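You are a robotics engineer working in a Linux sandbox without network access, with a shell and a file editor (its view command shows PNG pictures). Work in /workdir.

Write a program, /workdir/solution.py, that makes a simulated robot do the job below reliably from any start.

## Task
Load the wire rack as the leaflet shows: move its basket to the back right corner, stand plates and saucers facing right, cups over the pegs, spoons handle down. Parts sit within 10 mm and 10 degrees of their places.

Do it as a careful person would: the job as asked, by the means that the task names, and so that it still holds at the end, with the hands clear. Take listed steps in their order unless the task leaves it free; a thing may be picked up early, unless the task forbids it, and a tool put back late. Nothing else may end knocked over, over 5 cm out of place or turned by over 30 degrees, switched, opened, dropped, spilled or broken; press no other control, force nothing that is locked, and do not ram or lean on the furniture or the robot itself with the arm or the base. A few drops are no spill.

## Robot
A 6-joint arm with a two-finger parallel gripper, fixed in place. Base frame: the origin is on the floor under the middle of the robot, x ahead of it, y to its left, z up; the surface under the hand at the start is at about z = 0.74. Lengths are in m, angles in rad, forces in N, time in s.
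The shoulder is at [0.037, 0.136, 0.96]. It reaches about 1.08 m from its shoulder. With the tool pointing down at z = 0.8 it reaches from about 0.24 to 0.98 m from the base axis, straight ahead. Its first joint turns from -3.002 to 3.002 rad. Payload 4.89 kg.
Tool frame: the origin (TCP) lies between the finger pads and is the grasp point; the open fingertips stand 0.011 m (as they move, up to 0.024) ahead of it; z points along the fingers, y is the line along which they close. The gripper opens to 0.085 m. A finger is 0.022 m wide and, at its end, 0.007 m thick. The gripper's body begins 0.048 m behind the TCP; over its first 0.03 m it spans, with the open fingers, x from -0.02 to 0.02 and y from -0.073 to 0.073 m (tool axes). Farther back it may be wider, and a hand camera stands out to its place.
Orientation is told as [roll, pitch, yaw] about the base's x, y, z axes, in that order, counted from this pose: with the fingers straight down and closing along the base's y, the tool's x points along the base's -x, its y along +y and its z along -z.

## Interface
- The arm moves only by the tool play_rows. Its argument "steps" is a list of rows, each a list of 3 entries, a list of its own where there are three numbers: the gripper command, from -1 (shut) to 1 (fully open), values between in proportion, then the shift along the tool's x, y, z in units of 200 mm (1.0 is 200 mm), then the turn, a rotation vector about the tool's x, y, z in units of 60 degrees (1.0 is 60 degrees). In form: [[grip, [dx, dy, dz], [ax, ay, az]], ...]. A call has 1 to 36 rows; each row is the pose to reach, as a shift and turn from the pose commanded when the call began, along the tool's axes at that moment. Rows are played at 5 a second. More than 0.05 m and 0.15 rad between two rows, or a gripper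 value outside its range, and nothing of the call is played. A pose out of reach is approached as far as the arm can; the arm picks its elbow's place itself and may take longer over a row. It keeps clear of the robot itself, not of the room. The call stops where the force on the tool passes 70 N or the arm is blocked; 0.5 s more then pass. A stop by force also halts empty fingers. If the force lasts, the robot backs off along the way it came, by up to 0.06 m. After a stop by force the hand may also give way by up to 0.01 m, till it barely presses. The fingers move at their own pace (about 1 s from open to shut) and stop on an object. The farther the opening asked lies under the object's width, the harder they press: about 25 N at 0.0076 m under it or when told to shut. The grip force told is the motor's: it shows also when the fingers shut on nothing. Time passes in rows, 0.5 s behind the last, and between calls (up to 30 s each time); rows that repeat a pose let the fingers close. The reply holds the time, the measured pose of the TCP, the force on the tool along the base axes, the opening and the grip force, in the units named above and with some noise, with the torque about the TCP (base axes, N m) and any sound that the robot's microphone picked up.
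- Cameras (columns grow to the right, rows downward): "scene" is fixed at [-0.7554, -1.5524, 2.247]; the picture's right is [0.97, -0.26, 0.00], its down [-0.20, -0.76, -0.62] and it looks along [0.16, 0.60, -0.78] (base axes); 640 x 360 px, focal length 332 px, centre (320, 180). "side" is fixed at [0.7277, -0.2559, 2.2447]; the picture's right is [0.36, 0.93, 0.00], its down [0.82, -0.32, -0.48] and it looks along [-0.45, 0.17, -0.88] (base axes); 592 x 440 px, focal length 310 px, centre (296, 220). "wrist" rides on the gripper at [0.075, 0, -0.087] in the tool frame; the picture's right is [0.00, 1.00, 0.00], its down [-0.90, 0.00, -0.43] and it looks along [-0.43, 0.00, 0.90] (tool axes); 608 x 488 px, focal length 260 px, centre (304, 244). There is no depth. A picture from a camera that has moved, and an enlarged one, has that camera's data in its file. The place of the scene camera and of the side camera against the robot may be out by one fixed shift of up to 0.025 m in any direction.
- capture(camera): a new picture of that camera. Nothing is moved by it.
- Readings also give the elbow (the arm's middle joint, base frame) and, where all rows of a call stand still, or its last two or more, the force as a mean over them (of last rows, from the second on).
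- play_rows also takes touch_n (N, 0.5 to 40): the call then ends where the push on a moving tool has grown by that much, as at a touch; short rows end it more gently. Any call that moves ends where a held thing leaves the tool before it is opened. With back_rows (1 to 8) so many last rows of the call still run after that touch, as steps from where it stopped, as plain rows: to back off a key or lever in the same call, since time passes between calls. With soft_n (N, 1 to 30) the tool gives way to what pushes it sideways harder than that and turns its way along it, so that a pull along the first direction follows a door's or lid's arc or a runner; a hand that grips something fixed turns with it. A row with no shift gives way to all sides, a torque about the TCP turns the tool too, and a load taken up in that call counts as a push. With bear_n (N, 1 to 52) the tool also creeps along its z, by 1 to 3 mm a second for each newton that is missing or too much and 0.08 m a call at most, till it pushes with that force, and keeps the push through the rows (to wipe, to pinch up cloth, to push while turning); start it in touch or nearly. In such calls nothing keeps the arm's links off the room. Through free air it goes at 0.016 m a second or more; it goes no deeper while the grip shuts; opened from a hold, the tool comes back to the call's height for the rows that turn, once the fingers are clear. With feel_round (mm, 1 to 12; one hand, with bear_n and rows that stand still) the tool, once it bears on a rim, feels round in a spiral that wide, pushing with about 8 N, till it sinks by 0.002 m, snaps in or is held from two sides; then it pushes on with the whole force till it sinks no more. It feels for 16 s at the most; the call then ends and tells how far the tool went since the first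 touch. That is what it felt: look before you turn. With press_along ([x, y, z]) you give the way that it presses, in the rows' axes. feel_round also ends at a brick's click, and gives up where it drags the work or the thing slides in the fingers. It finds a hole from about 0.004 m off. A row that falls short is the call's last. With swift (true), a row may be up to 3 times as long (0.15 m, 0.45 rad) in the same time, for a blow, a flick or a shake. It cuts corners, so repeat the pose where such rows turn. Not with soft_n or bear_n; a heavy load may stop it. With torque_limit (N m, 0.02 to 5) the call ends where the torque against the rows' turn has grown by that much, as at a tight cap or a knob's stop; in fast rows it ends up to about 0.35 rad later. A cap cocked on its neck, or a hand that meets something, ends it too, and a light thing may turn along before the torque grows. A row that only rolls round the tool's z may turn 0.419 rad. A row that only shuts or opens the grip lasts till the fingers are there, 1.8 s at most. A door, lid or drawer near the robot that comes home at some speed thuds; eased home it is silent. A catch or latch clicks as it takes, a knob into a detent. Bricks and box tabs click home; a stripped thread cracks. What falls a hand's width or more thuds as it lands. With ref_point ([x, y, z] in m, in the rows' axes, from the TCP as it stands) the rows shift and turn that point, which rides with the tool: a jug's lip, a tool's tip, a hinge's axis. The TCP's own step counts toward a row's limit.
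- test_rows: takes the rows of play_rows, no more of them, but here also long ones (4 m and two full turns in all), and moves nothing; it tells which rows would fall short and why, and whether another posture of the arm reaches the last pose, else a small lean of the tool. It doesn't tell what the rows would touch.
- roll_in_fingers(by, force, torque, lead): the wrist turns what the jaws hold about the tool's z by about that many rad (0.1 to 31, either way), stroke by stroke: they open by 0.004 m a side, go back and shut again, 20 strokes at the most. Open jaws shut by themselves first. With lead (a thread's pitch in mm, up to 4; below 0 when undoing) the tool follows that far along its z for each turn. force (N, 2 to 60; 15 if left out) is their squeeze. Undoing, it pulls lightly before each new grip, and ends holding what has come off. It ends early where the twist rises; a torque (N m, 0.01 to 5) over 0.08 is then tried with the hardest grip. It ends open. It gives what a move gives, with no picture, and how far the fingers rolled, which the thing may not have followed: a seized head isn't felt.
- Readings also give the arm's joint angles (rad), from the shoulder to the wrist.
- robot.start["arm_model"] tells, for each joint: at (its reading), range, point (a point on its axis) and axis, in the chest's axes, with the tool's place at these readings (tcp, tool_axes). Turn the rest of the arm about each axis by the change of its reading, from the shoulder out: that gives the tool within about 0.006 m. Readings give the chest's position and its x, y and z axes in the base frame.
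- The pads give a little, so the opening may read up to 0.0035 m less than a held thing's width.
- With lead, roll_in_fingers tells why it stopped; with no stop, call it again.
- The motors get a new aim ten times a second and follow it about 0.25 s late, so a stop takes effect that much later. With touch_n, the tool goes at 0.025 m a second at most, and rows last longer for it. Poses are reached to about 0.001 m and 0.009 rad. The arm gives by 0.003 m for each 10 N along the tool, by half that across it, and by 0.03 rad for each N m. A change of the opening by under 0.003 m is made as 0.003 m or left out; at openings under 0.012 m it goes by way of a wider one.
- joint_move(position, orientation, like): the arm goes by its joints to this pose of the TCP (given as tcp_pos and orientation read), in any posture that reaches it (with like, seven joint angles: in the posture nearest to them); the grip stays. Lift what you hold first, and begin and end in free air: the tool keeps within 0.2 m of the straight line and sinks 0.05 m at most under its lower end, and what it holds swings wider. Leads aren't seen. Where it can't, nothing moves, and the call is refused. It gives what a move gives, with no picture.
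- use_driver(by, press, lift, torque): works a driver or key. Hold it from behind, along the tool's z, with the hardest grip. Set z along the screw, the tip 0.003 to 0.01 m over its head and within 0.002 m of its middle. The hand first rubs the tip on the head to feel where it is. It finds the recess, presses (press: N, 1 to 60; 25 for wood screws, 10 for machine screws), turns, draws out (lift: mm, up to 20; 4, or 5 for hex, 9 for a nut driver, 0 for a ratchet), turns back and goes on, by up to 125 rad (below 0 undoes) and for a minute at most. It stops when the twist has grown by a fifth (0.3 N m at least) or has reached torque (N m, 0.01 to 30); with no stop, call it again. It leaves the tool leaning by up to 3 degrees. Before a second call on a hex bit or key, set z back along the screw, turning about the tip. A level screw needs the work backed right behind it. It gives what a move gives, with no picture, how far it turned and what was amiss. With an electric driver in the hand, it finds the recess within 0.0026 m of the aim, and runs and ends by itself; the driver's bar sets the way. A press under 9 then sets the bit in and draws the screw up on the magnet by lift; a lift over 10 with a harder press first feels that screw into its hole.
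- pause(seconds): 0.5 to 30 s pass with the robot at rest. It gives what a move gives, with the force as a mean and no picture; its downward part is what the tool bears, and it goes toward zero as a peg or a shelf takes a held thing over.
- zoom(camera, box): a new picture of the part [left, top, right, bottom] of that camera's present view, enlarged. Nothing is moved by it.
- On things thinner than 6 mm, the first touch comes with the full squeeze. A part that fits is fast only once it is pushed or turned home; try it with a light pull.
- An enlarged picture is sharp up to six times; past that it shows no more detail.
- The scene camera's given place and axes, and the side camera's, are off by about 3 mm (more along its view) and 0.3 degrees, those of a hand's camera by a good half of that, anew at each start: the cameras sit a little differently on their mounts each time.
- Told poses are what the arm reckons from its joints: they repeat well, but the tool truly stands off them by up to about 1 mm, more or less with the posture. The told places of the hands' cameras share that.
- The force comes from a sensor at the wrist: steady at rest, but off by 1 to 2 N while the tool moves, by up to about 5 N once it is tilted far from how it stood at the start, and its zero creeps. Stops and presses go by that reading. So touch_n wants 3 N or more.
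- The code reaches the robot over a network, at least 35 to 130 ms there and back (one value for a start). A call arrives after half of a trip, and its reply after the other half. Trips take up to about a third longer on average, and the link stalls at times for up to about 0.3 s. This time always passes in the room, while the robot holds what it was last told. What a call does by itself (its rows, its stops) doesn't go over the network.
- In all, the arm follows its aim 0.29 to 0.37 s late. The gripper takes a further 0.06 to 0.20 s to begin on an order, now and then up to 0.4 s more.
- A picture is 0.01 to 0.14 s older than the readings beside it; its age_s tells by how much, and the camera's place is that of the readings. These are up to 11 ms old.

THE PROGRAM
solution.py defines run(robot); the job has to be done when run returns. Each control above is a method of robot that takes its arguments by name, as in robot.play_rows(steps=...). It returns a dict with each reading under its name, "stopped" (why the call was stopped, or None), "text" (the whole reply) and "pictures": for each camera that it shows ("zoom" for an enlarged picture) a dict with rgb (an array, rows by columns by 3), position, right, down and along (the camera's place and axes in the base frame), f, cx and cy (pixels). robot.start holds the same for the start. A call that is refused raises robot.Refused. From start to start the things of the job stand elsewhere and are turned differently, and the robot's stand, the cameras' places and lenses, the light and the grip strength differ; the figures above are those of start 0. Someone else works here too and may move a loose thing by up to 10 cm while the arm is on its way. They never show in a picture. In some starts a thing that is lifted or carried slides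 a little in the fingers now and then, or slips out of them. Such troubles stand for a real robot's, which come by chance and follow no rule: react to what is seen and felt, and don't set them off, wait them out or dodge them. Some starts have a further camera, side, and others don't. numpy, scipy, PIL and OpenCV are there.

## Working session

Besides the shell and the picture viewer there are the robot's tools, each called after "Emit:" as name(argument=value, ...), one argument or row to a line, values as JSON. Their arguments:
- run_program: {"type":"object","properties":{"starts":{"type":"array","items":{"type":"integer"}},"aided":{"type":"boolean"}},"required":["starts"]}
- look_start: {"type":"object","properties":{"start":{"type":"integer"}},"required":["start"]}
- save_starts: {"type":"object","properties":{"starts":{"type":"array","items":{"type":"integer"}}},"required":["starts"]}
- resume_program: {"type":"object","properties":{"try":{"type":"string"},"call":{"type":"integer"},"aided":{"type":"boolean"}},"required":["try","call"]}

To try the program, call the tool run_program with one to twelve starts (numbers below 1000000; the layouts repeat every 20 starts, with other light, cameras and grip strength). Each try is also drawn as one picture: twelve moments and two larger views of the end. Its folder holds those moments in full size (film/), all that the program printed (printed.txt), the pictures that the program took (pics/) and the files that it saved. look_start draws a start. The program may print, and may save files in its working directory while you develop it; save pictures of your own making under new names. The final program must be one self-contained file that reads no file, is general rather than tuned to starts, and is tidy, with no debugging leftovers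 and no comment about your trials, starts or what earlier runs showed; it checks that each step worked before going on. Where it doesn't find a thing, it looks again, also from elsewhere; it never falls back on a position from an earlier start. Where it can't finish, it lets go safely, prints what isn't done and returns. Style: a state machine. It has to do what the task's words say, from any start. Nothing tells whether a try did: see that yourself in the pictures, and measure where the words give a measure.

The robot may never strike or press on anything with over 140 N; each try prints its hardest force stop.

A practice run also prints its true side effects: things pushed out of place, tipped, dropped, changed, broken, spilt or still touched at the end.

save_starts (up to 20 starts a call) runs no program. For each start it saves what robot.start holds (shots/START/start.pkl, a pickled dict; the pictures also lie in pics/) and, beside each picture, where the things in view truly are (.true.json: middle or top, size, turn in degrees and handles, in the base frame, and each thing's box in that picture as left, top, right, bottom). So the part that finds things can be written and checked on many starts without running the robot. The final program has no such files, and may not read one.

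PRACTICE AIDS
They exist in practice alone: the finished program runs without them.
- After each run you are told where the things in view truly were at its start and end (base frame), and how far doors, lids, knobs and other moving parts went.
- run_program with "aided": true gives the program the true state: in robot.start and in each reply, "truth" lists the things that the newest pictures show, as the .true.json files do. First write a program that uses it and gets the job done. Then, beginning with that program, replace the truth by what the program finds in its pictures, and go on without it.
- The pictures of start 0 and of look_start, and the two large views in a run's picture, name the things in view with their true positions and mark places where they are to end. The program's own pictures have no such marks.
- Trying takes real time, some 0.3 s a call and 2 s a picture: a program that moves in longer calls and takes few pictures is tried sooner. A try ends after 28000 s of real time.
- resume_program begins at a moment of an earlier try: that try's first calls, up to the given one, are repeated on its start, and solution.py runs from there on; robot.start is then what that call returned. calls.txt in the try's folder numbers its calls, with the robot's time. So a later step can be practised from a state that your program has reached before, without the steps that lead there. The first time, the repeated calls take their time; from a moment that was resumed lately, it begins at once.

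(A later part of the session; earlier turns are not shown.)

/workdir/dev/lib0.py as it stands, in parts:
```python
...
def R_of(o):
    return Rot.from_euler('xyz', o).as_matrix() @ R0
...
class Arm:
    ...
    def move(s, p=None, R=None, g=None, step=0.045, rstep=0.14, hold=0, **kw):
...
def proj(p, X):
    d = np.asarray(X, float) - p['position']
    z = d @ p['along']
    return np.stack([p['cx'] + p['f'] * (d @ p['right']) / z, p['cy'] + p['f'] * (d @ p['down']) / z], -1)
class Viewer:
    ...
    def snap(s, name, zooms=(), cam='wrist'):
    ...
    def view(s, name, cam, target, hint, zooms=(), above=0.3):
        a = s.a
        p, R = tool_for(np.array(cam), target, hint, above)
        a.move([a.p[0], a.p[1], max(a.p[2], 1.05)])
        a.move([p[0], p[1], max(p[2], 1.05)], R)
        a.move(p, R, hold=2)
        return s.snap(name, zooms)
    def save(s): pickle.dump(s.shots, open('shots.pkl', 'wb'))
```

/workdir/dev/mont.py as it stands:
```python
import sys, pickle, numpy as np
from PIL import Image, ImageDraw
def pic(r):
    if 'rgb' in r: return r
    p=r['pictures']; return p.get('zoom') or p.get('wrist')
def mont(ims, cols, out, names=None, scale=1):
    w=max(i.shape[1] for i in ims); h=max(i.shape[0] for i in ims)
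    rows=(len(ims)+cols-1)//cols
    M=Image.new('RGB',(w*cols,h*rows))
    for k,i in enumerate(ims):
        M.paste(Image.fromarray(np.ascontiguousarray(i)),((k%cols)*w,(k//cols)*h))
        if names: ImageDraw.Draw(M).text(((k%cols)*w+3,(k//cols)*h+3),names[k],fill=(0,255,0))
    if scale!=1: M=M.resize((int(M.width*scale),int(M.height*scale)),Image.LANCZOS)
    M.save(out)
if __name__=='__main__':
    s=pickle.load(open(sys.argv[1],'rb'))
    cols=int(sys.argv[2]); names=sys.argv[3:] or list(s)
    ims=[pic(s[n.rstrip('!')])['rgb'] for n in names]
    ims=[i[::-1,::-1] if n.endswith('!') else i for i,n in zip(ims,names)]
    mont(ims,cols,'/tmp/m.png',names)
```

View /tmp/m.png

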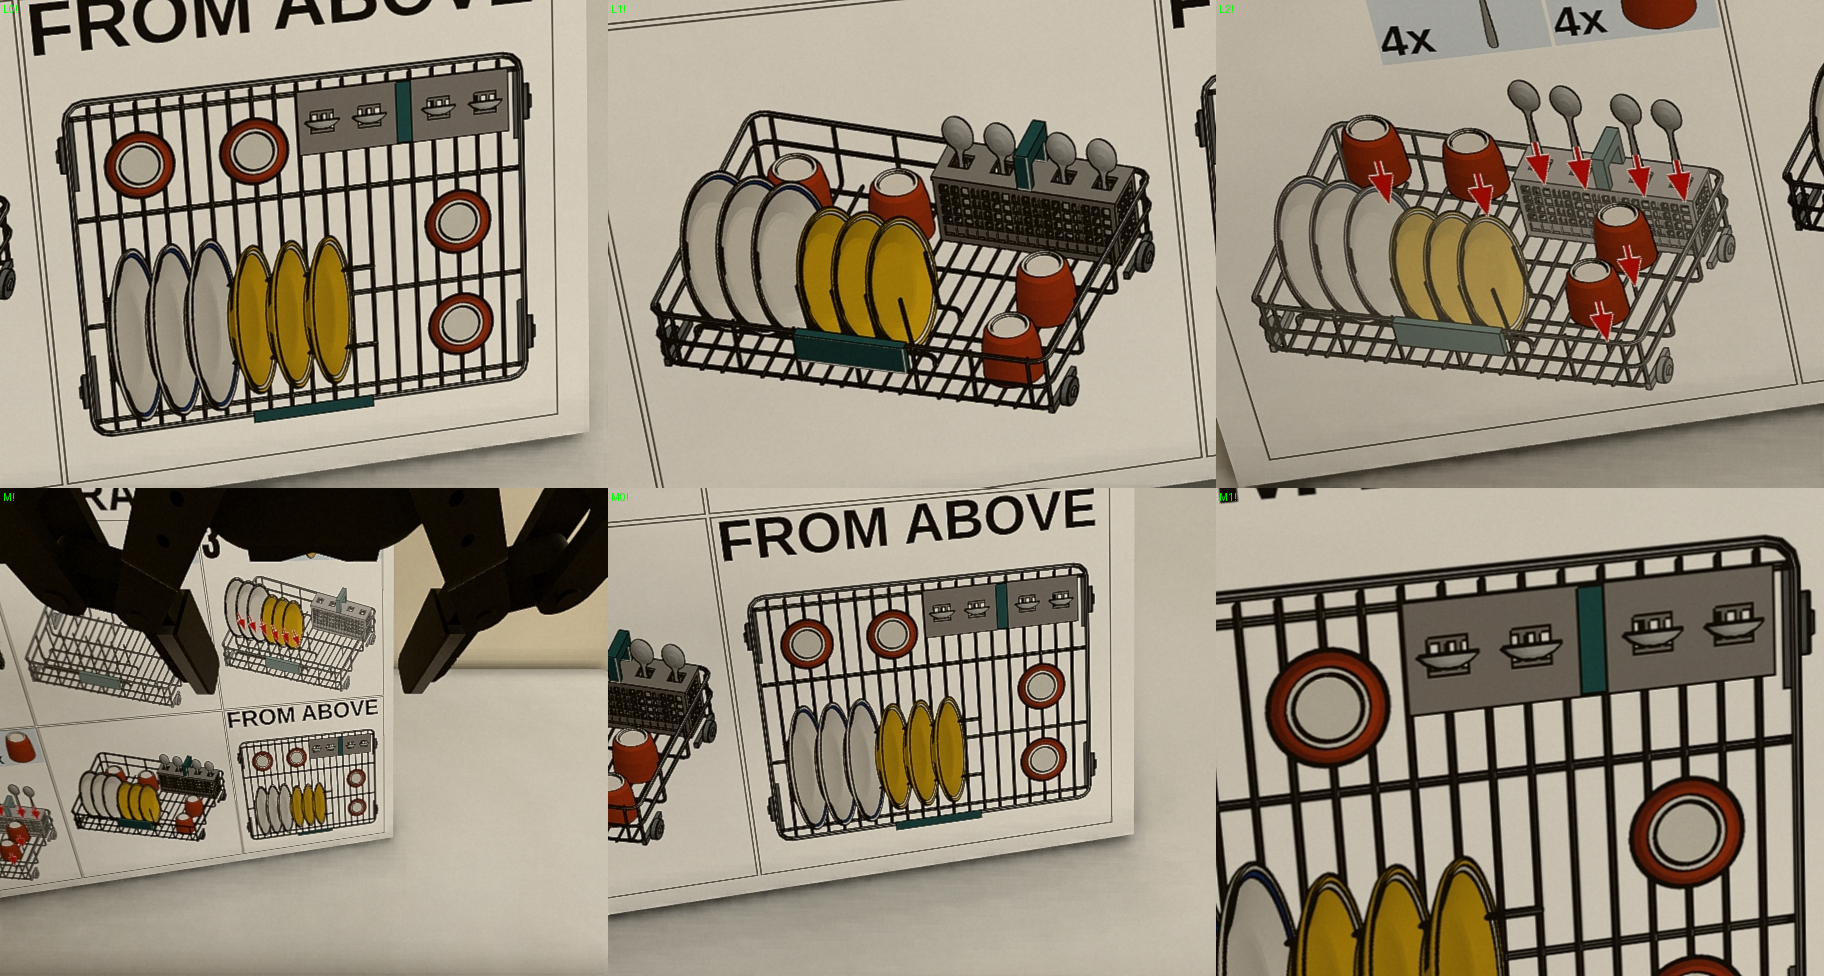

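```bash
cd /workdir; cat > dev/tools.py <<'EOF'
import numpy as np, pickle, cv2, sys
sys.path.insert(0,'/workdir/dev')
from lib0 import *
from mont import pic, mont
from PIL import Image
def load(run): 
    import glob
    d=glob.glob(f'/workdir/runs/{run:03d}_*')[0]
    return pickle.load(open(d+'/shots.pkl','rb'))
def ortho(ps, o, eu, ev, ur, vr, res, grid=0.01):
    """image whose columns run along eu, rows along ev"""
    u=np.arange(ur[0],ur[1],res); v=np.arange(vr[0],vr[1],res)
    U,V=np.meshgrid(u,v)
    X=np.array(o)+U[...,None]*np.array(eu)+V[...,None]*np.array(ev)
    out=np.zeros(U.shape+(3,),np.uint8)
    for p in ps:
        uv=(proj(p,X)-0.5).astype(np.float32)
        im=cv2.remap(p['rgb'],uv[...,0],uv[...,1],cv2.INTER_CUBIC)
        h,w=p['rgb'].shape[:2]
        ok=(uv[...,0]>=0)&(uv[...,0]<w-1)&(uv[...,1]>=0)&(uv[...,1]<h-1)
        out[ok]=im[ok]
    if grid:
        for k in range(int(np.ceil(ur[0]/grid)),int(ur[1]/grid)+1):
            x=int(round((k*grid-ur[0])/res))
            cv2.line(out,(x,0),(x,12 if k%5 else 25),(0,255,0),1)
            if k%2==0: cv2.putText(out,str(round(k*grid*1000)),(x-10,36),0,0.35,(0,255,0))
            for j in range(int(np.ceil(vr[0]/grid)),int(vr[1]/grid)+1):
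                y=int(round((j*grid-vr[0])/res))
                if 0<=y<out.shape[0] and 0<=x<out.shape[1]: out[y:y+1,max(0,x-1):x+2]=(255,0,255); out[max(0,y-1):y+2,x:x+1]=(255,0,255)
        for k in range(int(np.ceil(vr[0]/grid)),int(vr[1]/grid)+1):
            y=int(round((k*grid-vr[0])/res))
            cv2.line(out,(0,y),(12 if k%5 else 25,y),(0,255,0),1)
            if k%2==0: cv2.putText(out,str(round(k*grid*1000)),(26,y+3),0,0.35,(0,255,0))
    return out
def show(im,name='/tmp/m.png'): Image.fromarray(np.ascontiguousarray(im)).save(name)
EOF
cat dev/lib0.py > solution.py; cat >> solution.py <<'EOF'
def run(robot):
    a = Arm(robot); v = Viewer(robot, a)
    D = R_of([0,0,0])
    a.move([0.53,0.242,0.98], D, g=-0.2)
    v.snap('pre')
    a.move([0.53,0.242,0.903], step=0.02)
    r=a.move(g=-1, hold=3); print(r['text'])
    v.snap('grip')
    r=a.move([0.53,0.242,1.0], step=0.02, hold=3); print(r['text'])
    v.snap('up', [([0.53,0.242,0.95],6)], cam='side')
    v.snap('upw')
    a.move([0.588+0.095,0.185-0.075,1.0], step=0.02)
    a.move([0.588+0.095,0.185-0.075,0.915], step=0.02)
    r=a.move([0.588+0.095,0.185-0.075,0.895], step=0.003, touch_n=4); print(r['text'])
    r=a.move(g=-0.2, hold=2)
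    a.move([0.588+0.095,0.185-0.075,1.0])
    a.move(g=1)
    v.view('A', [0.588, 0.185, 1.25], [0.588, 0.185, 0.78], [1, 0, 0], [([0.588,0.185,0.80],2.1),([0.53,0.27,0.80],4),([0.65,0.27,0.80],4),([0.53,0.10,0.80],4),([0.65,0.10,0.80],4)], above=0.25)
    v.view('F', [0.30, 0.185, 0.98], [0.588, 0.185, 0.80], [0, 0, 1], [([0.53,0.27,0.81],2.5),([0.53,0.10,0.81],2.5),([0.68,0.11,0.84],4)], above=0.25)
    v.view('R', [0.588, -0.15, 1.0], [0.588, 0.185, 0.80], [0, 0, 1], [([0.588,0.10,0.81],2),([0.53,0.24,0.81],4)], above=0.25)
    v.view('G', [0.53, 0.24, 1.08], [0.53, 0.24, 0.80], [1, 0, 0], [([0.53,0.24,0.81],2.5)], above=0.25)
    r = v.view('H', [0.683, 0.11, 1.08], [0.683, 0.11, 0.80], [1, 0, 0], [([0.683,0.11,0.87],2.5),([0.683,0.136,0.87],6)], above=0.25)
    print([t for t in r['truth'] if 'basket' in t['name']])
    v.save()
EOF
```

```text
(no output)
```

Emit:
run_program(
  starts=[0],
  aided=true,
)

```text
start 0: the program ran to its end; ended at 46 s after 48 calls; force stops 0; side effects: none; picture: runs/007_start0/film.png
truly, at the start (base frame, m): slotted basket middle [0.53, 0.242, 0.844], turned -90.0 degrees; tea plate middle [0.558, 0.446, 0.845], turned -90.0 degrees; tea plate middle [0.558, 0.584, 0.845], turned -90.0 degrees; tea plate middle [0.558, 0.481, 0.845], turned -90.0 degrees; small saucer middle [0.558, 0.409, 0.835], turned -90.0 degrees; small saucer middle [0.558, 0.547, 0.835], turned -90.0 degrees; small saucer middle [0.558, 0.512, 0.835], turned -90.0 degrees; demitasse cup middle [0.618, -0.08, 0.792], turned -90.0 degrees; coffee spoon middle [0.502, -0.052, 0.773], turned 0.0 degrees; demitasse cup middle [0.618, -0.18, 0.792], turned -90.0 degrees; coffee spoon middle [0.501, -0.105, 0.773], turned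 0.0 degrees; demitasse cup middle [0.706, -0.08, 0.792], turned -90.0 degrees; coffee spoon middle [0.501, -0.158, 0.773], turned 0.0 degrees; demitasse cup middle [0.706, -0.18, 0.792], turned -90.0 degrees; coffee spoon middle [0.501, -0.211, 0.773], turned 0.0 degrees; small wire rack middle [0.585, 0.185, 0.814], turned -90.0 degrees
truly, at the end (base frame, m): slotted basket middle [0.683, 0.109, 0.844], turned -90.0 degrees; tea plate middle [0.558, 0.446, 0.845], turned -90.0 degrees; tea plate middle [0.558, 0.584, 0.845], turned -90.0 degrees; tea plate middle [0.558, 0.481, 0.845], turned -90.0 degrees; small saucer middle [0.558, 0.409, 0.835], turned -90.0 degrees; small saucer middle [0.558, 0.547, 0.835], turned -90.0 degrees; small saucer middle [0.558, 0.512, 0.835], turned -90.0 degrees; demitasse cup middle [0.618, -0.08, 0.792], turned -90.0 degrees; coffee spoon middle [0.502, -0.052, 0.773], turned 0.0 degrees; demitasse cup middle [0.618, -0.18, 0.792], turned -90.0 degrees; coffee spoon middle [0.502, -0.105, 0.773], turned 0.0 degrees; demitasse cup middle [0.706, -0.08, 0.792], turned -90.0 degrees; coffee spoon middle [0.501, -0.158, 0.773], turned 0.0 degrees; demitasse cup middle [0.706, -0.18, 0.792], turned -90.0 degrees; coffee spoon middle [0.501, -0.211, 0.773], turned 0.0 degrees; small wire rack middle [0.585, 0.185, 0.814], turned -90.0 degrees
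t: 5.2
tcp_pos: [0.5299, 0.2414, 0.9029]
orientation: [0.0, 0.0, 0.002]
ft_force: [0.1, 0.4, 1.3]
mean force: [0.16, 0.54, 1.29]
wrist_torque: [-0.06, 0.02, -0.01]
finger_gap: 0.0115
gripper_force: 24.7
joint angles: [0.218, 0.222, 0.0, 1.976, 2.196, 1.571, 0.218]
elbow: [0.1499, 0.0268, 1.375]
joints allow a turn about the tool's z of: [2.793, -3.142]
chest position: [-0.0001, 0.0, 0.9599]
chest axes: [[1.0, 0.0, 0.0], [0.0, 1.0, 0.0], [0.0, 0.0, 1.0]]
t: 7.6
tcp_pos: [0.5297, 0.2418, 1.0]
orientation: [0.0, 0.0, 0.002]
ft_force: [-0.4, 0.3, -0.7]
mean force: [-0.51, 0.33, -0.3]
wrist_torque: [-0.04, -0.06, -0.04]
finger_gap: 0.0115
gripper_force: 24.4
joint angles: [0.218, 0.106, 0.0, 1.831, 1.937, 1.571, 0.218]
elbow: [0.1031, 0.0169, 1.3829]
joints allow a turn about the tool's z of: [2.793, -3.142]
chest position: [-0.0001, 0.0, 0.9599]
chest axes: [[1.0, 0.0, 0.0], [0.0, 1.0, 0.0], [0.0, 0.0, 1.0]]
stopped t: 14.5
tcp_pos: [0.683, 0.1092, 0.9026]
orientation: [0.0, 0.0, 0.002]
ft_force: [0.3, 0.4, 1.5]
wrist_torque: [-0.07, 0.05, 0.0]
finger_gap: 0.0115
gripper_force: 24.4
joint angles: [-0.04, 0.44, 0.0, 1.667, 2.105, 1.571, -0.042]
elbow: [0.2412, 0.0001, 1.345]
joints allow a turn about the tool's z of: [2.967, -2.967]
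chest position: [-0.0001, 0.0, 0.9599]
chest axes: [[1.0, 0.0, 0.0], [0.0, 1.0, 0.0], [0.0, 0.0, 1.0]]
stopped in row 7: the force on the tool changed by as much as was asked; the commanded pose now lies on the row's line, as far along as the tool got
t: 14.5
tcp_pos: [0.683, 0.1092, 0.9026]
orientation: [0.0, 0.0, 0.002]
ft_force: [0.3, 0.4, 1.5]
wrist_torque: [-0.07, 0.05, 0.0]
finger_gap: 0.0115
gripper_force: 24.4
joint angles: [-0.04, 0.44, 0.0, 1.667, 2.105, 1.571, -0.042]
elbow: [0.2412, 0.0001, 1.345]
joints allow a turn about the tool's z of: [2.967, -2.967]
chest position: [-0.0001, 0.0, 0.9599]
chest axes: [[1.0, 0.0, 0.0], [0.0, 1.0, 0.0], [0.0, 0.0, 1.0]]
stopped in row 7: the force on the tool changed by as much as was asked; the commanded pose now lies on the row's line, as far along as the tool got
[{'name': 'slotted basket', 'centre': [0.683, 0.109, 0.844], 'size': [0.17, 0.052, 0.124], 'yaw': -90.0, 'tilt': 0, 'foot_top_z': [0.782, 0.906]}]
```

```bash
cd /workdir; python3 dev/mont.py $(ls -d runs/*/ | tail -1)shots.pkl 3 'grip!' 'up0' 'A0!' 'F0!' 'F1!' 'F2!' 'R0!' 'R1!' 'H1!'
```

```text
(no output)
```

View /tmp/m.png

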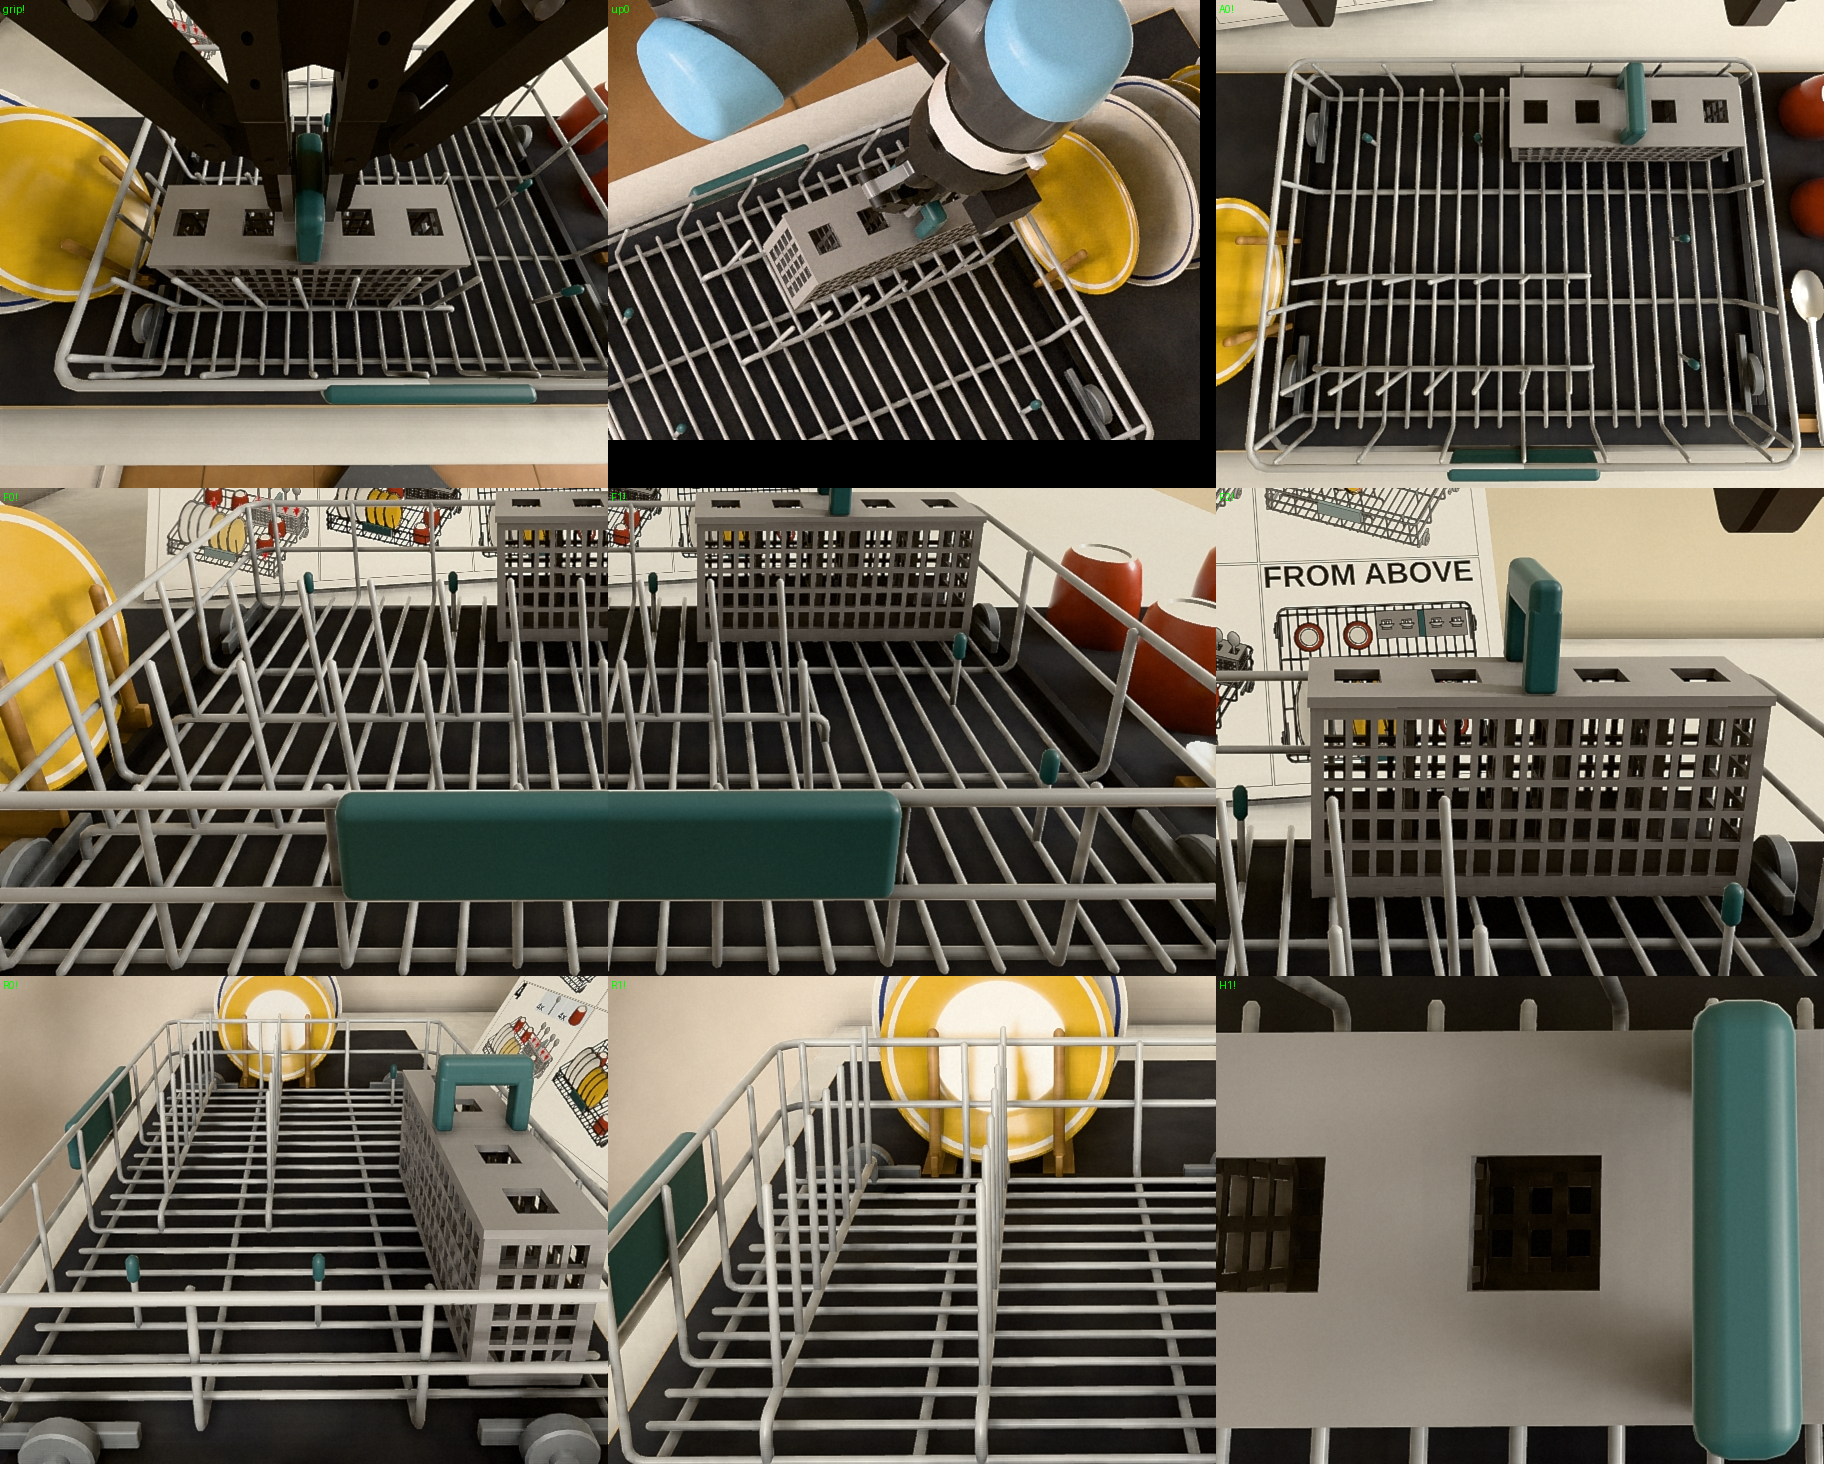

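```bash
cd /workdir; cat > /tmp/a.py <<'EOF'
import sys; sys.path.insert(0,'/workdir/dev')
from tools import *
s=load(7)
ps=[pic(s[k]) for k in ['A0','A1','A2','A3','A4']]
# columns: -y (right), rows: -x (toward robot)
im=ortho(ps,[0.588,0.185,0.7805],[0,-1,0],[-1,0,0],(-0.2,0.2),(-0.15,0.15),0.00028)
show(im)
EOF
python3 /tmp/a.py
```

```text
(no output)
```

View /tmp/m.png

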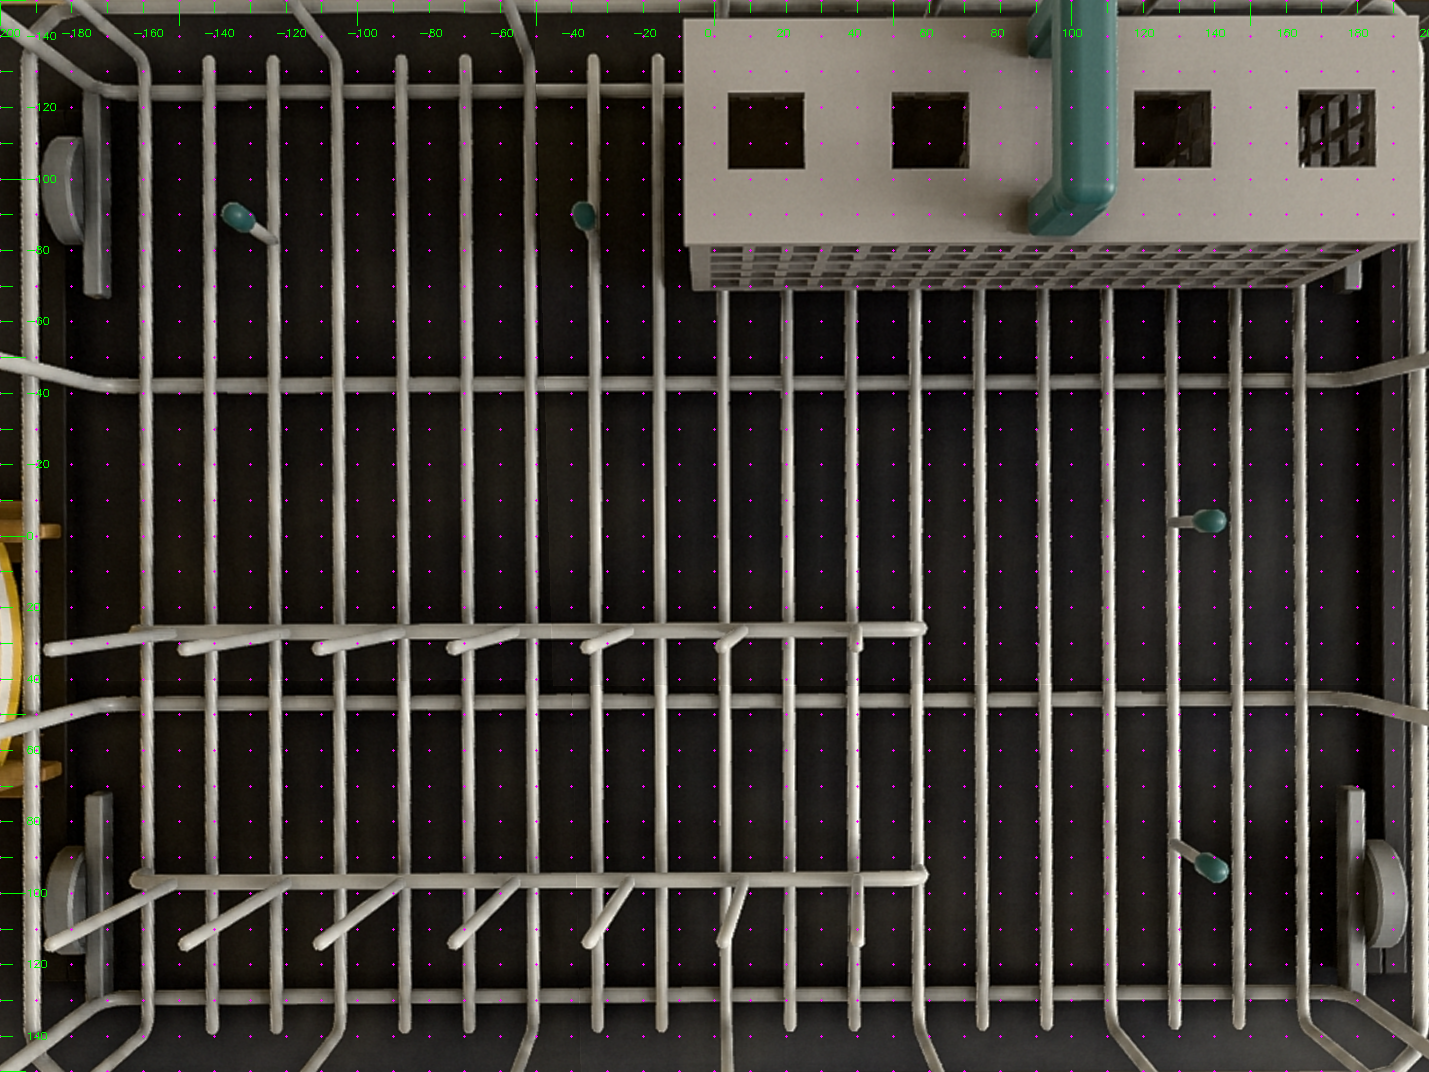

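```bash
cd /workdir; cat > dev/fitrack.py <<'EOF'
import sys; sys.path.insert(0,'/workdir/dev')
from tools import *
from scipy.optimize import least_squares
from scipy.ndimage import map_coordinates
s=load(7); s5=load(5); s4=load(4)
views=[pic(s[k]) for k in ['A1','A2','A3','A4','F0','F1','F2','R0','R1','G0','H0']]+[pic(s5[k]) for k in ['U0']]+[pic(s4[k]) for k in ['t0','t1','t2','t3']]
P0=dict(x=.588,y=.185,yaw=0,zf=.7803,zc=.777,c1=.044,c2=.126,rx=.140,ry=.180,zr=.8635,mx=.140,my=.180,zm=.823,t1=-.025,t2=-.093,zb=.790,ty=.146,tp=.031,tl=.16,
        c0=0,cc1=0,cc2=0,r0=0,r1=0,r2=0,df=0)
names=list(P0)
def segs(P):
    S=[]
    for k in range(-9,10): S.append(([-.125,.018*k,P['zf']],[.125,.018*k,P['zf']],.0017))
    for x in (-P['c2'],-P['c1'],P['c1'],P['c2']): S.append(([x,-.16,P['zc']],[x,.16,P['zc']],.002))
    for sg in (-1,1):
        S.append(([sg*P['rx'],-.16,P['zr']],[sg*P['rx'],.16,P['zr']],.0025))
        S.append(([-.12,sg*P['ry'],P['zr']],[.12,sg*P['ry'],P['zr']],.0025))
        S.append(([sg*P['mx'],-.16,P['zm']],[sg*P['mx'],.16,P['zm']],.002))
        S.append(([-.12,sg*P['my'],P['zm']],[.12,sg*P['my'],P['zm']],.002))
    for x in (P['t1'],P['t2']):
        S.append(([x,-.05,P['zb']],[x,.155,P['zb']],.002))
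        for k in range(7):
            y=P['ty']-k*P['tp']
            S.append(([x,y+P['tl']*.008,.798],[x,y+P['tl']*.06,.85],.0016))
    return S
def pts(P,n=24):
    S=segs(P); t=np.linspace(0,1,n)[:,None]
    X=np.concatenate([np.array(a)*(1-t)+np.array(b)*t for a,b,r in S]); T=np.concatenate([np.tile(np.subtract(b,a)/np.linalg.norm(np.subtract(b,a)),(n,1)) for a,b,r in S])
    r=np.repeat([q[2] for q in S],n)
    R=Rot.from_euler('z',P['yaw']).as_matrix()
    return X@R.T+[P['x'],P['y'],0],T@R.T,r
def cam(p,P):
    Rc=np.array([p['right'],p['down'],p['along']]).T
    q=dict(p); q['position']=p['position']+Rc@[P['c0'],P['cc1'],P['cc2']]
    Rc=Rc@Rot.from_rotvec([P['r0'],P['r1'],P['r2']]).as_matrix()
    q['right'],q['down'],q['along']=Rc.T; q['f']=p['f']*(1+P['df'])
    return q
def match(p,P,rng):
    X,T,r=pts(P); q=cam(p,P)
    uv=proj(q,X); t=proj(q,X+1e-3*T)-uv; t/=np.linalg.norm(t,axis=1)[:,None]; n=t[:,::-1]*[1,-1]
    z=(X-q['position'])@q['along']; sc=q['f']/z
    g=p['rgb'].astype(np.float32).min(2)
    o=np.arange(-60,61)*1e-4
    G=uv[:,None]+n[:,None]*(o[None,:,None]*sc[:,None,None])*1.5
    prof=map_coordinates(g,[G[...,1]-.5,G[...,0]-.5],order=1,cval=np.nan)
    d=np.gradient(prof,axis=1)
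    idx=[];tg=[]
    for i in range(len(X)):
        if np.isnan(prof[i]).any() or z[i]<0.05: continue
        best=None
        w=int(round(r[i]/1.5e-4)); m=int(rng/1.5e-4)
        c=np.arange(60-m,61+m)
        dd=np.convolve(d[i],np.ones(5)/5,'same')
        sc_=np.minimum(dd[c-w],-dd[c+w]); j=c[np.argmax(sc_)]
        if sc_.max()<4: continue
        lo=j-w-4+np.argmax(dd[j-w-4:j-w+5]); hi=j+w-4+np.argmin(dd[j+w-4:j+w+5])
        idx.append(i); tg.append(uv[i]+n[i]*((lo+hi)/2-60)*1.5e-4*sc[i])
    idx=np.array(idx); return idx,np.array(tg),n[idx],sc[idx]
P=dict(P0)
for it,rng in enumerate([.005,.005,.004,.004,.003,.003,.002,.002,.0015]):
    M=[match(p,P,rng) for p in views]
    def res(v):
        Q=dict(zip(names,v)); X,_,_=pts(Q)
        out=[((proj(cam(p,Q),X[i])-tg)*n).sum(1)/sc*1000 for p,(i,tg,n,sc) in zip(views,M)]
        out.append([Q['c0']/.002,Q['cc1']/.002,Q['cc2']/.002,Q['r0']/.003,Q['r1']/.003,Q['r2']/.003,Q['df']/.003])
        return np.concatenate(out)
    r=least_squares(res,[P[k] for k in names],loss='cauchy',f_scale=max(.3,rng*250),x_scale=1e-3,max_nfev=15)
    P=dict(zip(names,r.x))
    print(len(r.fun),np.median(abs(r.fun)))
print({k:round(float(v),4) for k,v in P.items()})
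pickle.dump(P,open('/tmp/P.pkl','wb'))
ims=[]
for p in [views[i] for i in (0,4,5,7,8,9)]:
    im=p['rgb'].copy(); X,_,_=pts(P); 
    for u,v in proj(cam(p,P),X): cv2.circle(im,(int(u),int(v)),1,(255,0,0),-1)
    ims.append(im[::-1,::-1])
mont(ims,3,'/tmp/m.png')
EOF
python3 dev/fitrack.py
```

```text
5859 0.29255739192374547
5906 0.22250041331846354
5816 0.21182822644416904
5818 0.2219508098554624
5675 0.19344867695132056
5666 0.21405779468745537
5482 0.16214621003283639
5483 0.1547687119054905
5365 0.15623595352552663
{'x': 0.5867, 'y': 0.1855, 'yaw': -0.0004, 'zf': 0.7786, 'zc': 0.7756, 'c1': 0.0449, 'c2': 0.1279, 'rx': 0.1454, 'ry': 0.1805, 'zr': 0.8585, 'mx': 0.1401, 'my': 0.1804, 'zm': 0.8135, 't1': -0.0242, 't2': -0.0918, 'zb': 0.7929, 'ty': 0.1485, 'tp': 0.0308, 'tl': 0.0908, 'c0': 0.0024, 'cc1': -0.0012, 'cc2': -0.0003, 'r0': -0.0026, 'r1': 0.0001, 'r2': 0.0049, 'df': 0.0019}
```

View /tmp/m.png

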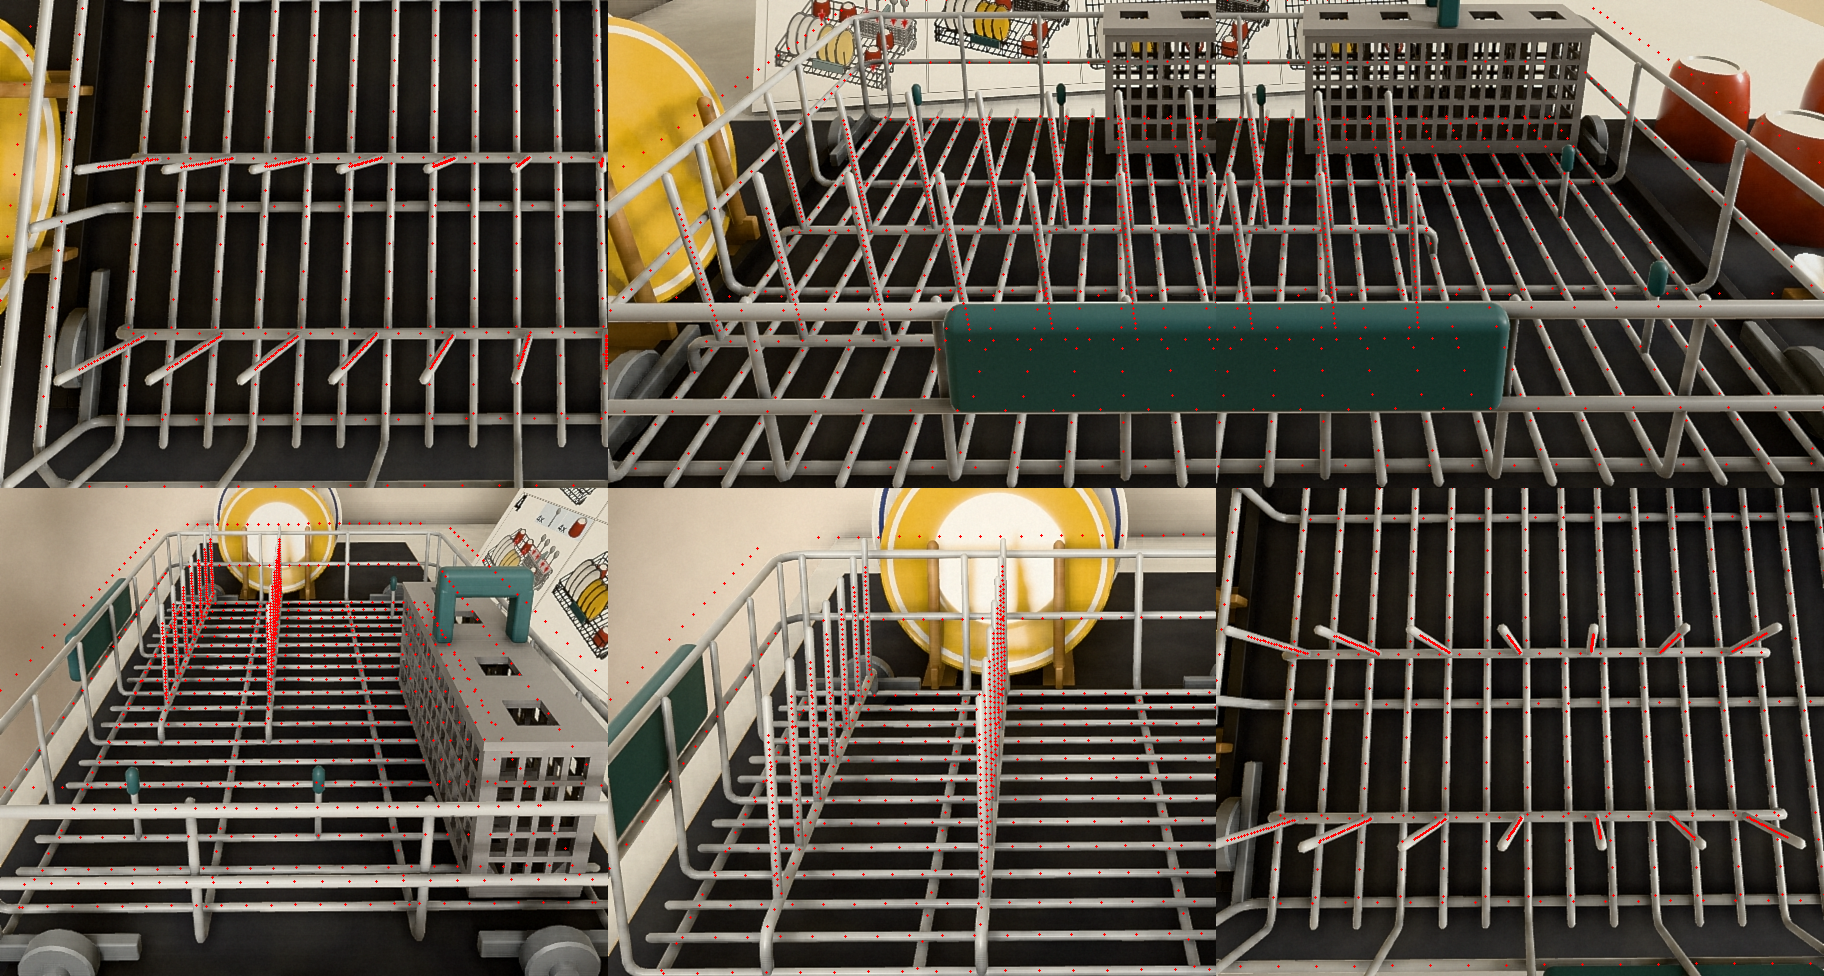

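```bash
cd /workdir; sed -i 's/zr=.8635,/zr=.846,/; s/zm=.823/zm=.8135/; s/zb=.790,ty=.146,tp=.031,tl=.16/zb=.793,ty=.1485,tp=.031,tl=.09/; s#Q\[.df.\]/.003#Q["df"]/.0001#' dev/fitrack.py; python3 dev/fitrack.py | tail -2; cp /tmp/m.png /tmp/m1.png
cat > /tmp/a.py <<'EOF'
import sys; sys.path.insert(0,'/workdir/dev')
from tools import *
from scipy.optimize import least_squares
from scipy.ndimage import map_coordinates
s=load(6)
im=pic(s['L0'])['rgb'][::-1,::-1].copy()
# rough homography from the cups' centres (X back, Y left)
src=np.array([[.126,.084],[.036,.084],[-.126,.006],[-.126,-.084]])*[-1,-1]
dst=np.array([[139.5,164],[254,151],[457.5,221],[460.5,323]])
H=cv2.getPerspectiveTransform(src.astype('f4'),dst.astype('f4')).astype(float)
# better start: rim corners
src=np.array([[-.18,-.14],[.18,-.14],[.18,.14],[-.18,.14]]); dst=np.array([[63,104],[519,53],[526,378],[93,437]])
H=cv2.getPerspectiveTransform(src.astype('f4'),dst.astype('f4')).astype(float)
g=cv2.GaussianBlur(im.max(2).astype('f4'),(0,0),1.0)
L=[]
for k in range(-9,10):
    for v in np.linspace(-.125,.125,60):
        u=.018*k
        if (u<.05 and v>-.025) or (u>-.02 and v<-.06) or min(np.hypot(u-a,v-b) for a,b in [(-.126,-.084),(-.036,-.084),(.126,-.006),(.126,.084)])<.032: continue
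        L.append((u,v))
for u in np.linspace(-.16,.16,100):
    L+=[(u,-.045)]+([(u,.045),(u,.128)] if u>.06 else [])+([(u,-.128)] if u<-.02 else [])
L=np.array(L)
def hp(H,L):
    q=np.c_[L,np.ones(len(L))]@H.T; return q[:,:2]/q[:,2:]
from scipy.optimize import minimize
def cost(d):
    Hh=cv2.getPerspectiveTransform(src.astype('f4'),(dst+d.reshape(4,2)).astype('f4'))
    q=hp(Hh,L); return map_coordinates(g,[q[:,1]-.5,q[:,0]-.5],order=1).mean()
r=minimize(cost,np.zeros(8),method='Powell',bounds=[(-5,5)]*8); print(r.x,r.fun)
H=cv2.getPerspectiveTransform(src.astype('f4'),(dst+r.x.reshape(4,2)).astype('f4'))
res=.00028; u=np.arange(-.2,.2,res); v=np.arange(-.15,.16,res); U,V=np.meshgrid(u,v)
q=(hp(H,np.c_[U.ravel(),V.ravel()]).reshape(U.shape+(2,))-.5).astype('f4')
o=cv2.remap(im,q[...,0],q[...,1],cv2.INTER_CUBIC)
for a in range(-20,20):
    for b in range(-15,16):
        x=int((a*.01+.2)/res); y=int((b*.01+.15)/res); cv2.circle(o,(x,y),2 if a%5==0 and b%5==0 else 1,(0,160,255),-1)
for a in range(-20,20,2): cv2.putText(o,str(a*10),(int((a*.01+.2)/res)-10,12),0,.4,(0,0,255))
for b in range(-14,16,2): cv2.putText(o,str(b*10),(0,int((b*.01+.15)/res)+3),0,.4,(0,0,255))
show(o)
EOF
python3 /tmp/a.py
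```

```text
5523 0.15488625152240834
{'x': 0.5869, 'y': 0.1854, 'yaw': -0.0004, 'zf': 0.7787, 'zc': 0.7756, 'c1': 0.0449, 'c2': 0.1279, 'rx': 0.14, 'ry': 0.1803, 'zr': 0.848, 'mx': 0.14, 'my': 0.1803, 'zm': 0.8138, 't1': -0.0242, 't2': -0.0919, 'zb': 0.793, 'ty': 0.1484, 'tp': 0.0308, 'tl': 0.0909, 'c0': 0.0023, 'cc1': -0.0011, 'cc2': 0.0003, 'r0': -0.0028, 'r1': 0.0, 'r2': 0.0049, 'df': 0.0}
[ 0.37665175  2.10499962  0.58059643  1.27022218 -0.45407885 -2.12673626
  2.52994566 -1.23260298] 30.325535
```

View /tmp/m.png

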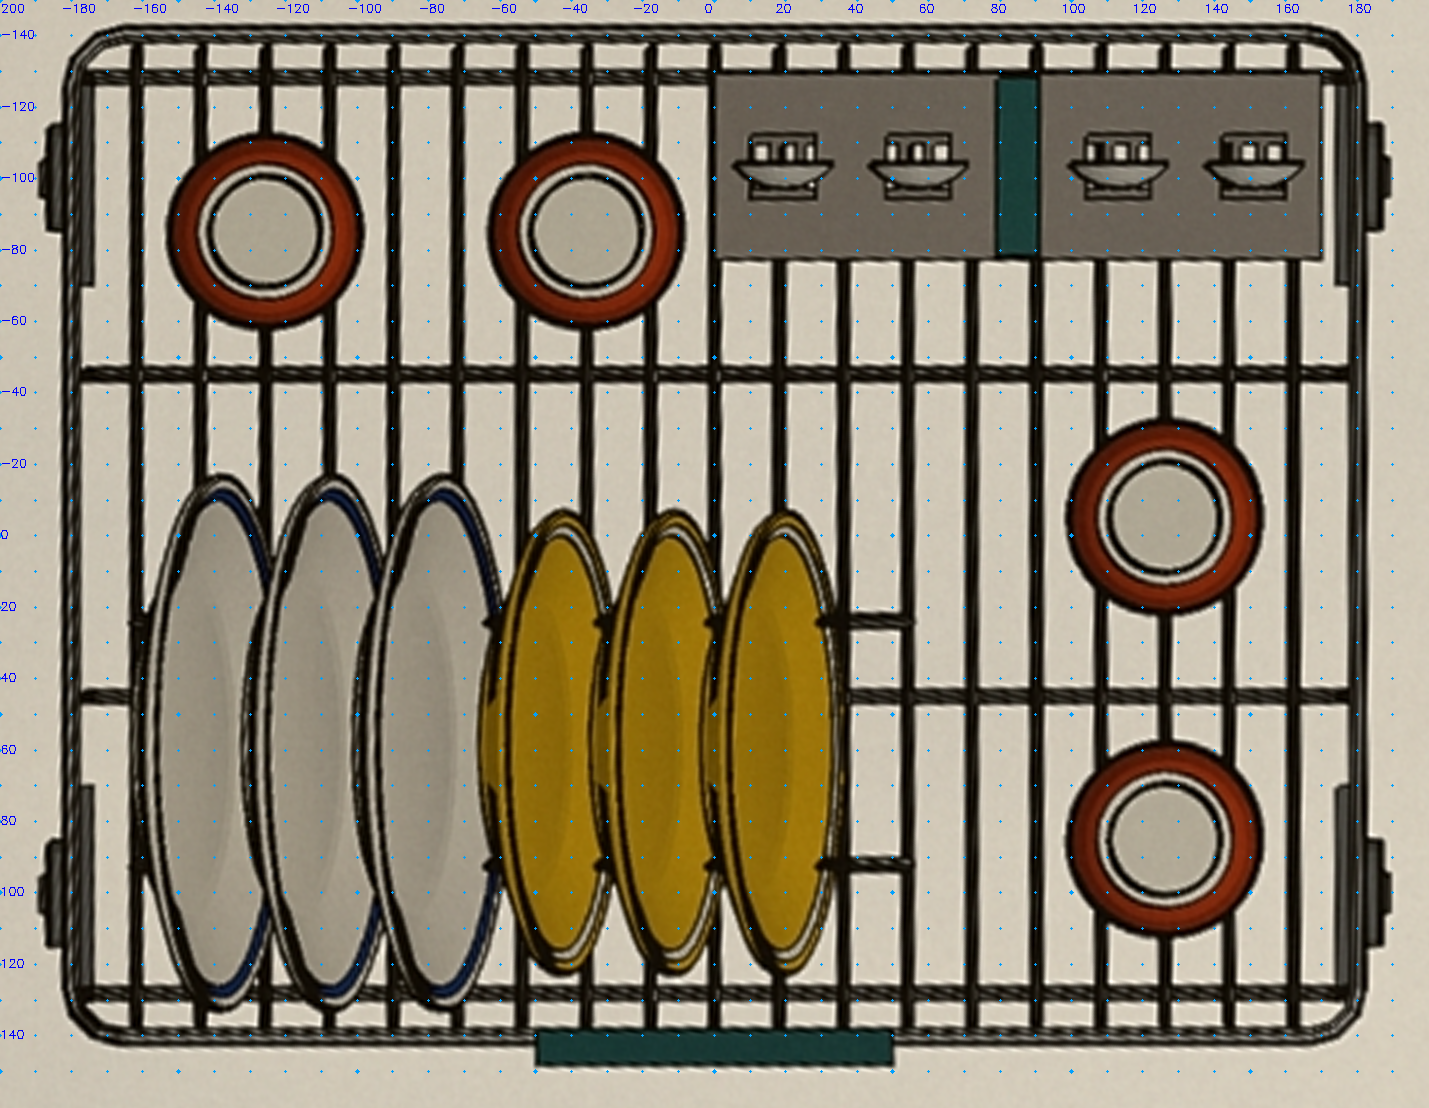

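```bash
cd /workdir
cat > /tmp/a.py <<'EOF'
import sys; sys.path.insert(0,'/workdir/dev')
from tools import *
P=pickle.load(open('/tmp/P.pkl','rb'))
def cam(p):
    Rc=np.array([p['right'],p['down'],p['along']]).T
    q=dict(p); q['position']=p['position']+Rc@[P['c0'],P['cc1'],P['cc2']]+[.001,-.0004,.0013]
    Rc=Rc@Rot.from_rotvec([P['r0'],P['r1'],P['r2']]).as_matrix()
    q['right'],q['down'],q['along']=Rc.T
    return q
s=load(5); s7=load(7)
def g(im,k=.6): return (255*(im/255.)**k).astype('u1')
a=ortho([cam(pic(s['Q0'])),cam(pic(s['Q1']))],[.558,.481,.762],[0,-1,0],[0,0,-1],(-.08,.08),(-.17,.0),.00025)
b=ortho([cam(pic(s['T1']))],[.618,-.18,.762],[1,0,0],[0,0,-1],(-.04,.04),(-.075,.01),.00025)
c=ortho([cam(pic(s['S0']))],[.501,-.158,.776],[1,0,0],[0,-1,0],(-.075,.075),(-.025,.025),.00025)
d=ortho([cam(pic(s['T0']))],[.501,-.211,.762],[1,0,0],[0,0,-1],(-.075,.075),(-.03,.005),.00025)
e=ortho([cam(pic(s7['F2']))],[.683-.026,.109,.782],[0,-1,0],[0,0,-1],(-.09,.03),(-.13,.005),.00025)
M=np.zeros((700,1760,3),'u1')
for im,(x,y) in zip((g(a),b,c,d,e),((0,0),(645,0),(645,345),(645,550),(1260,0))): M[y:y+im.shape[0],x:x+im.shape[1]]=im
show(M)
EOF
python3 /tmp/a.py
```

```text
(no output)
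```

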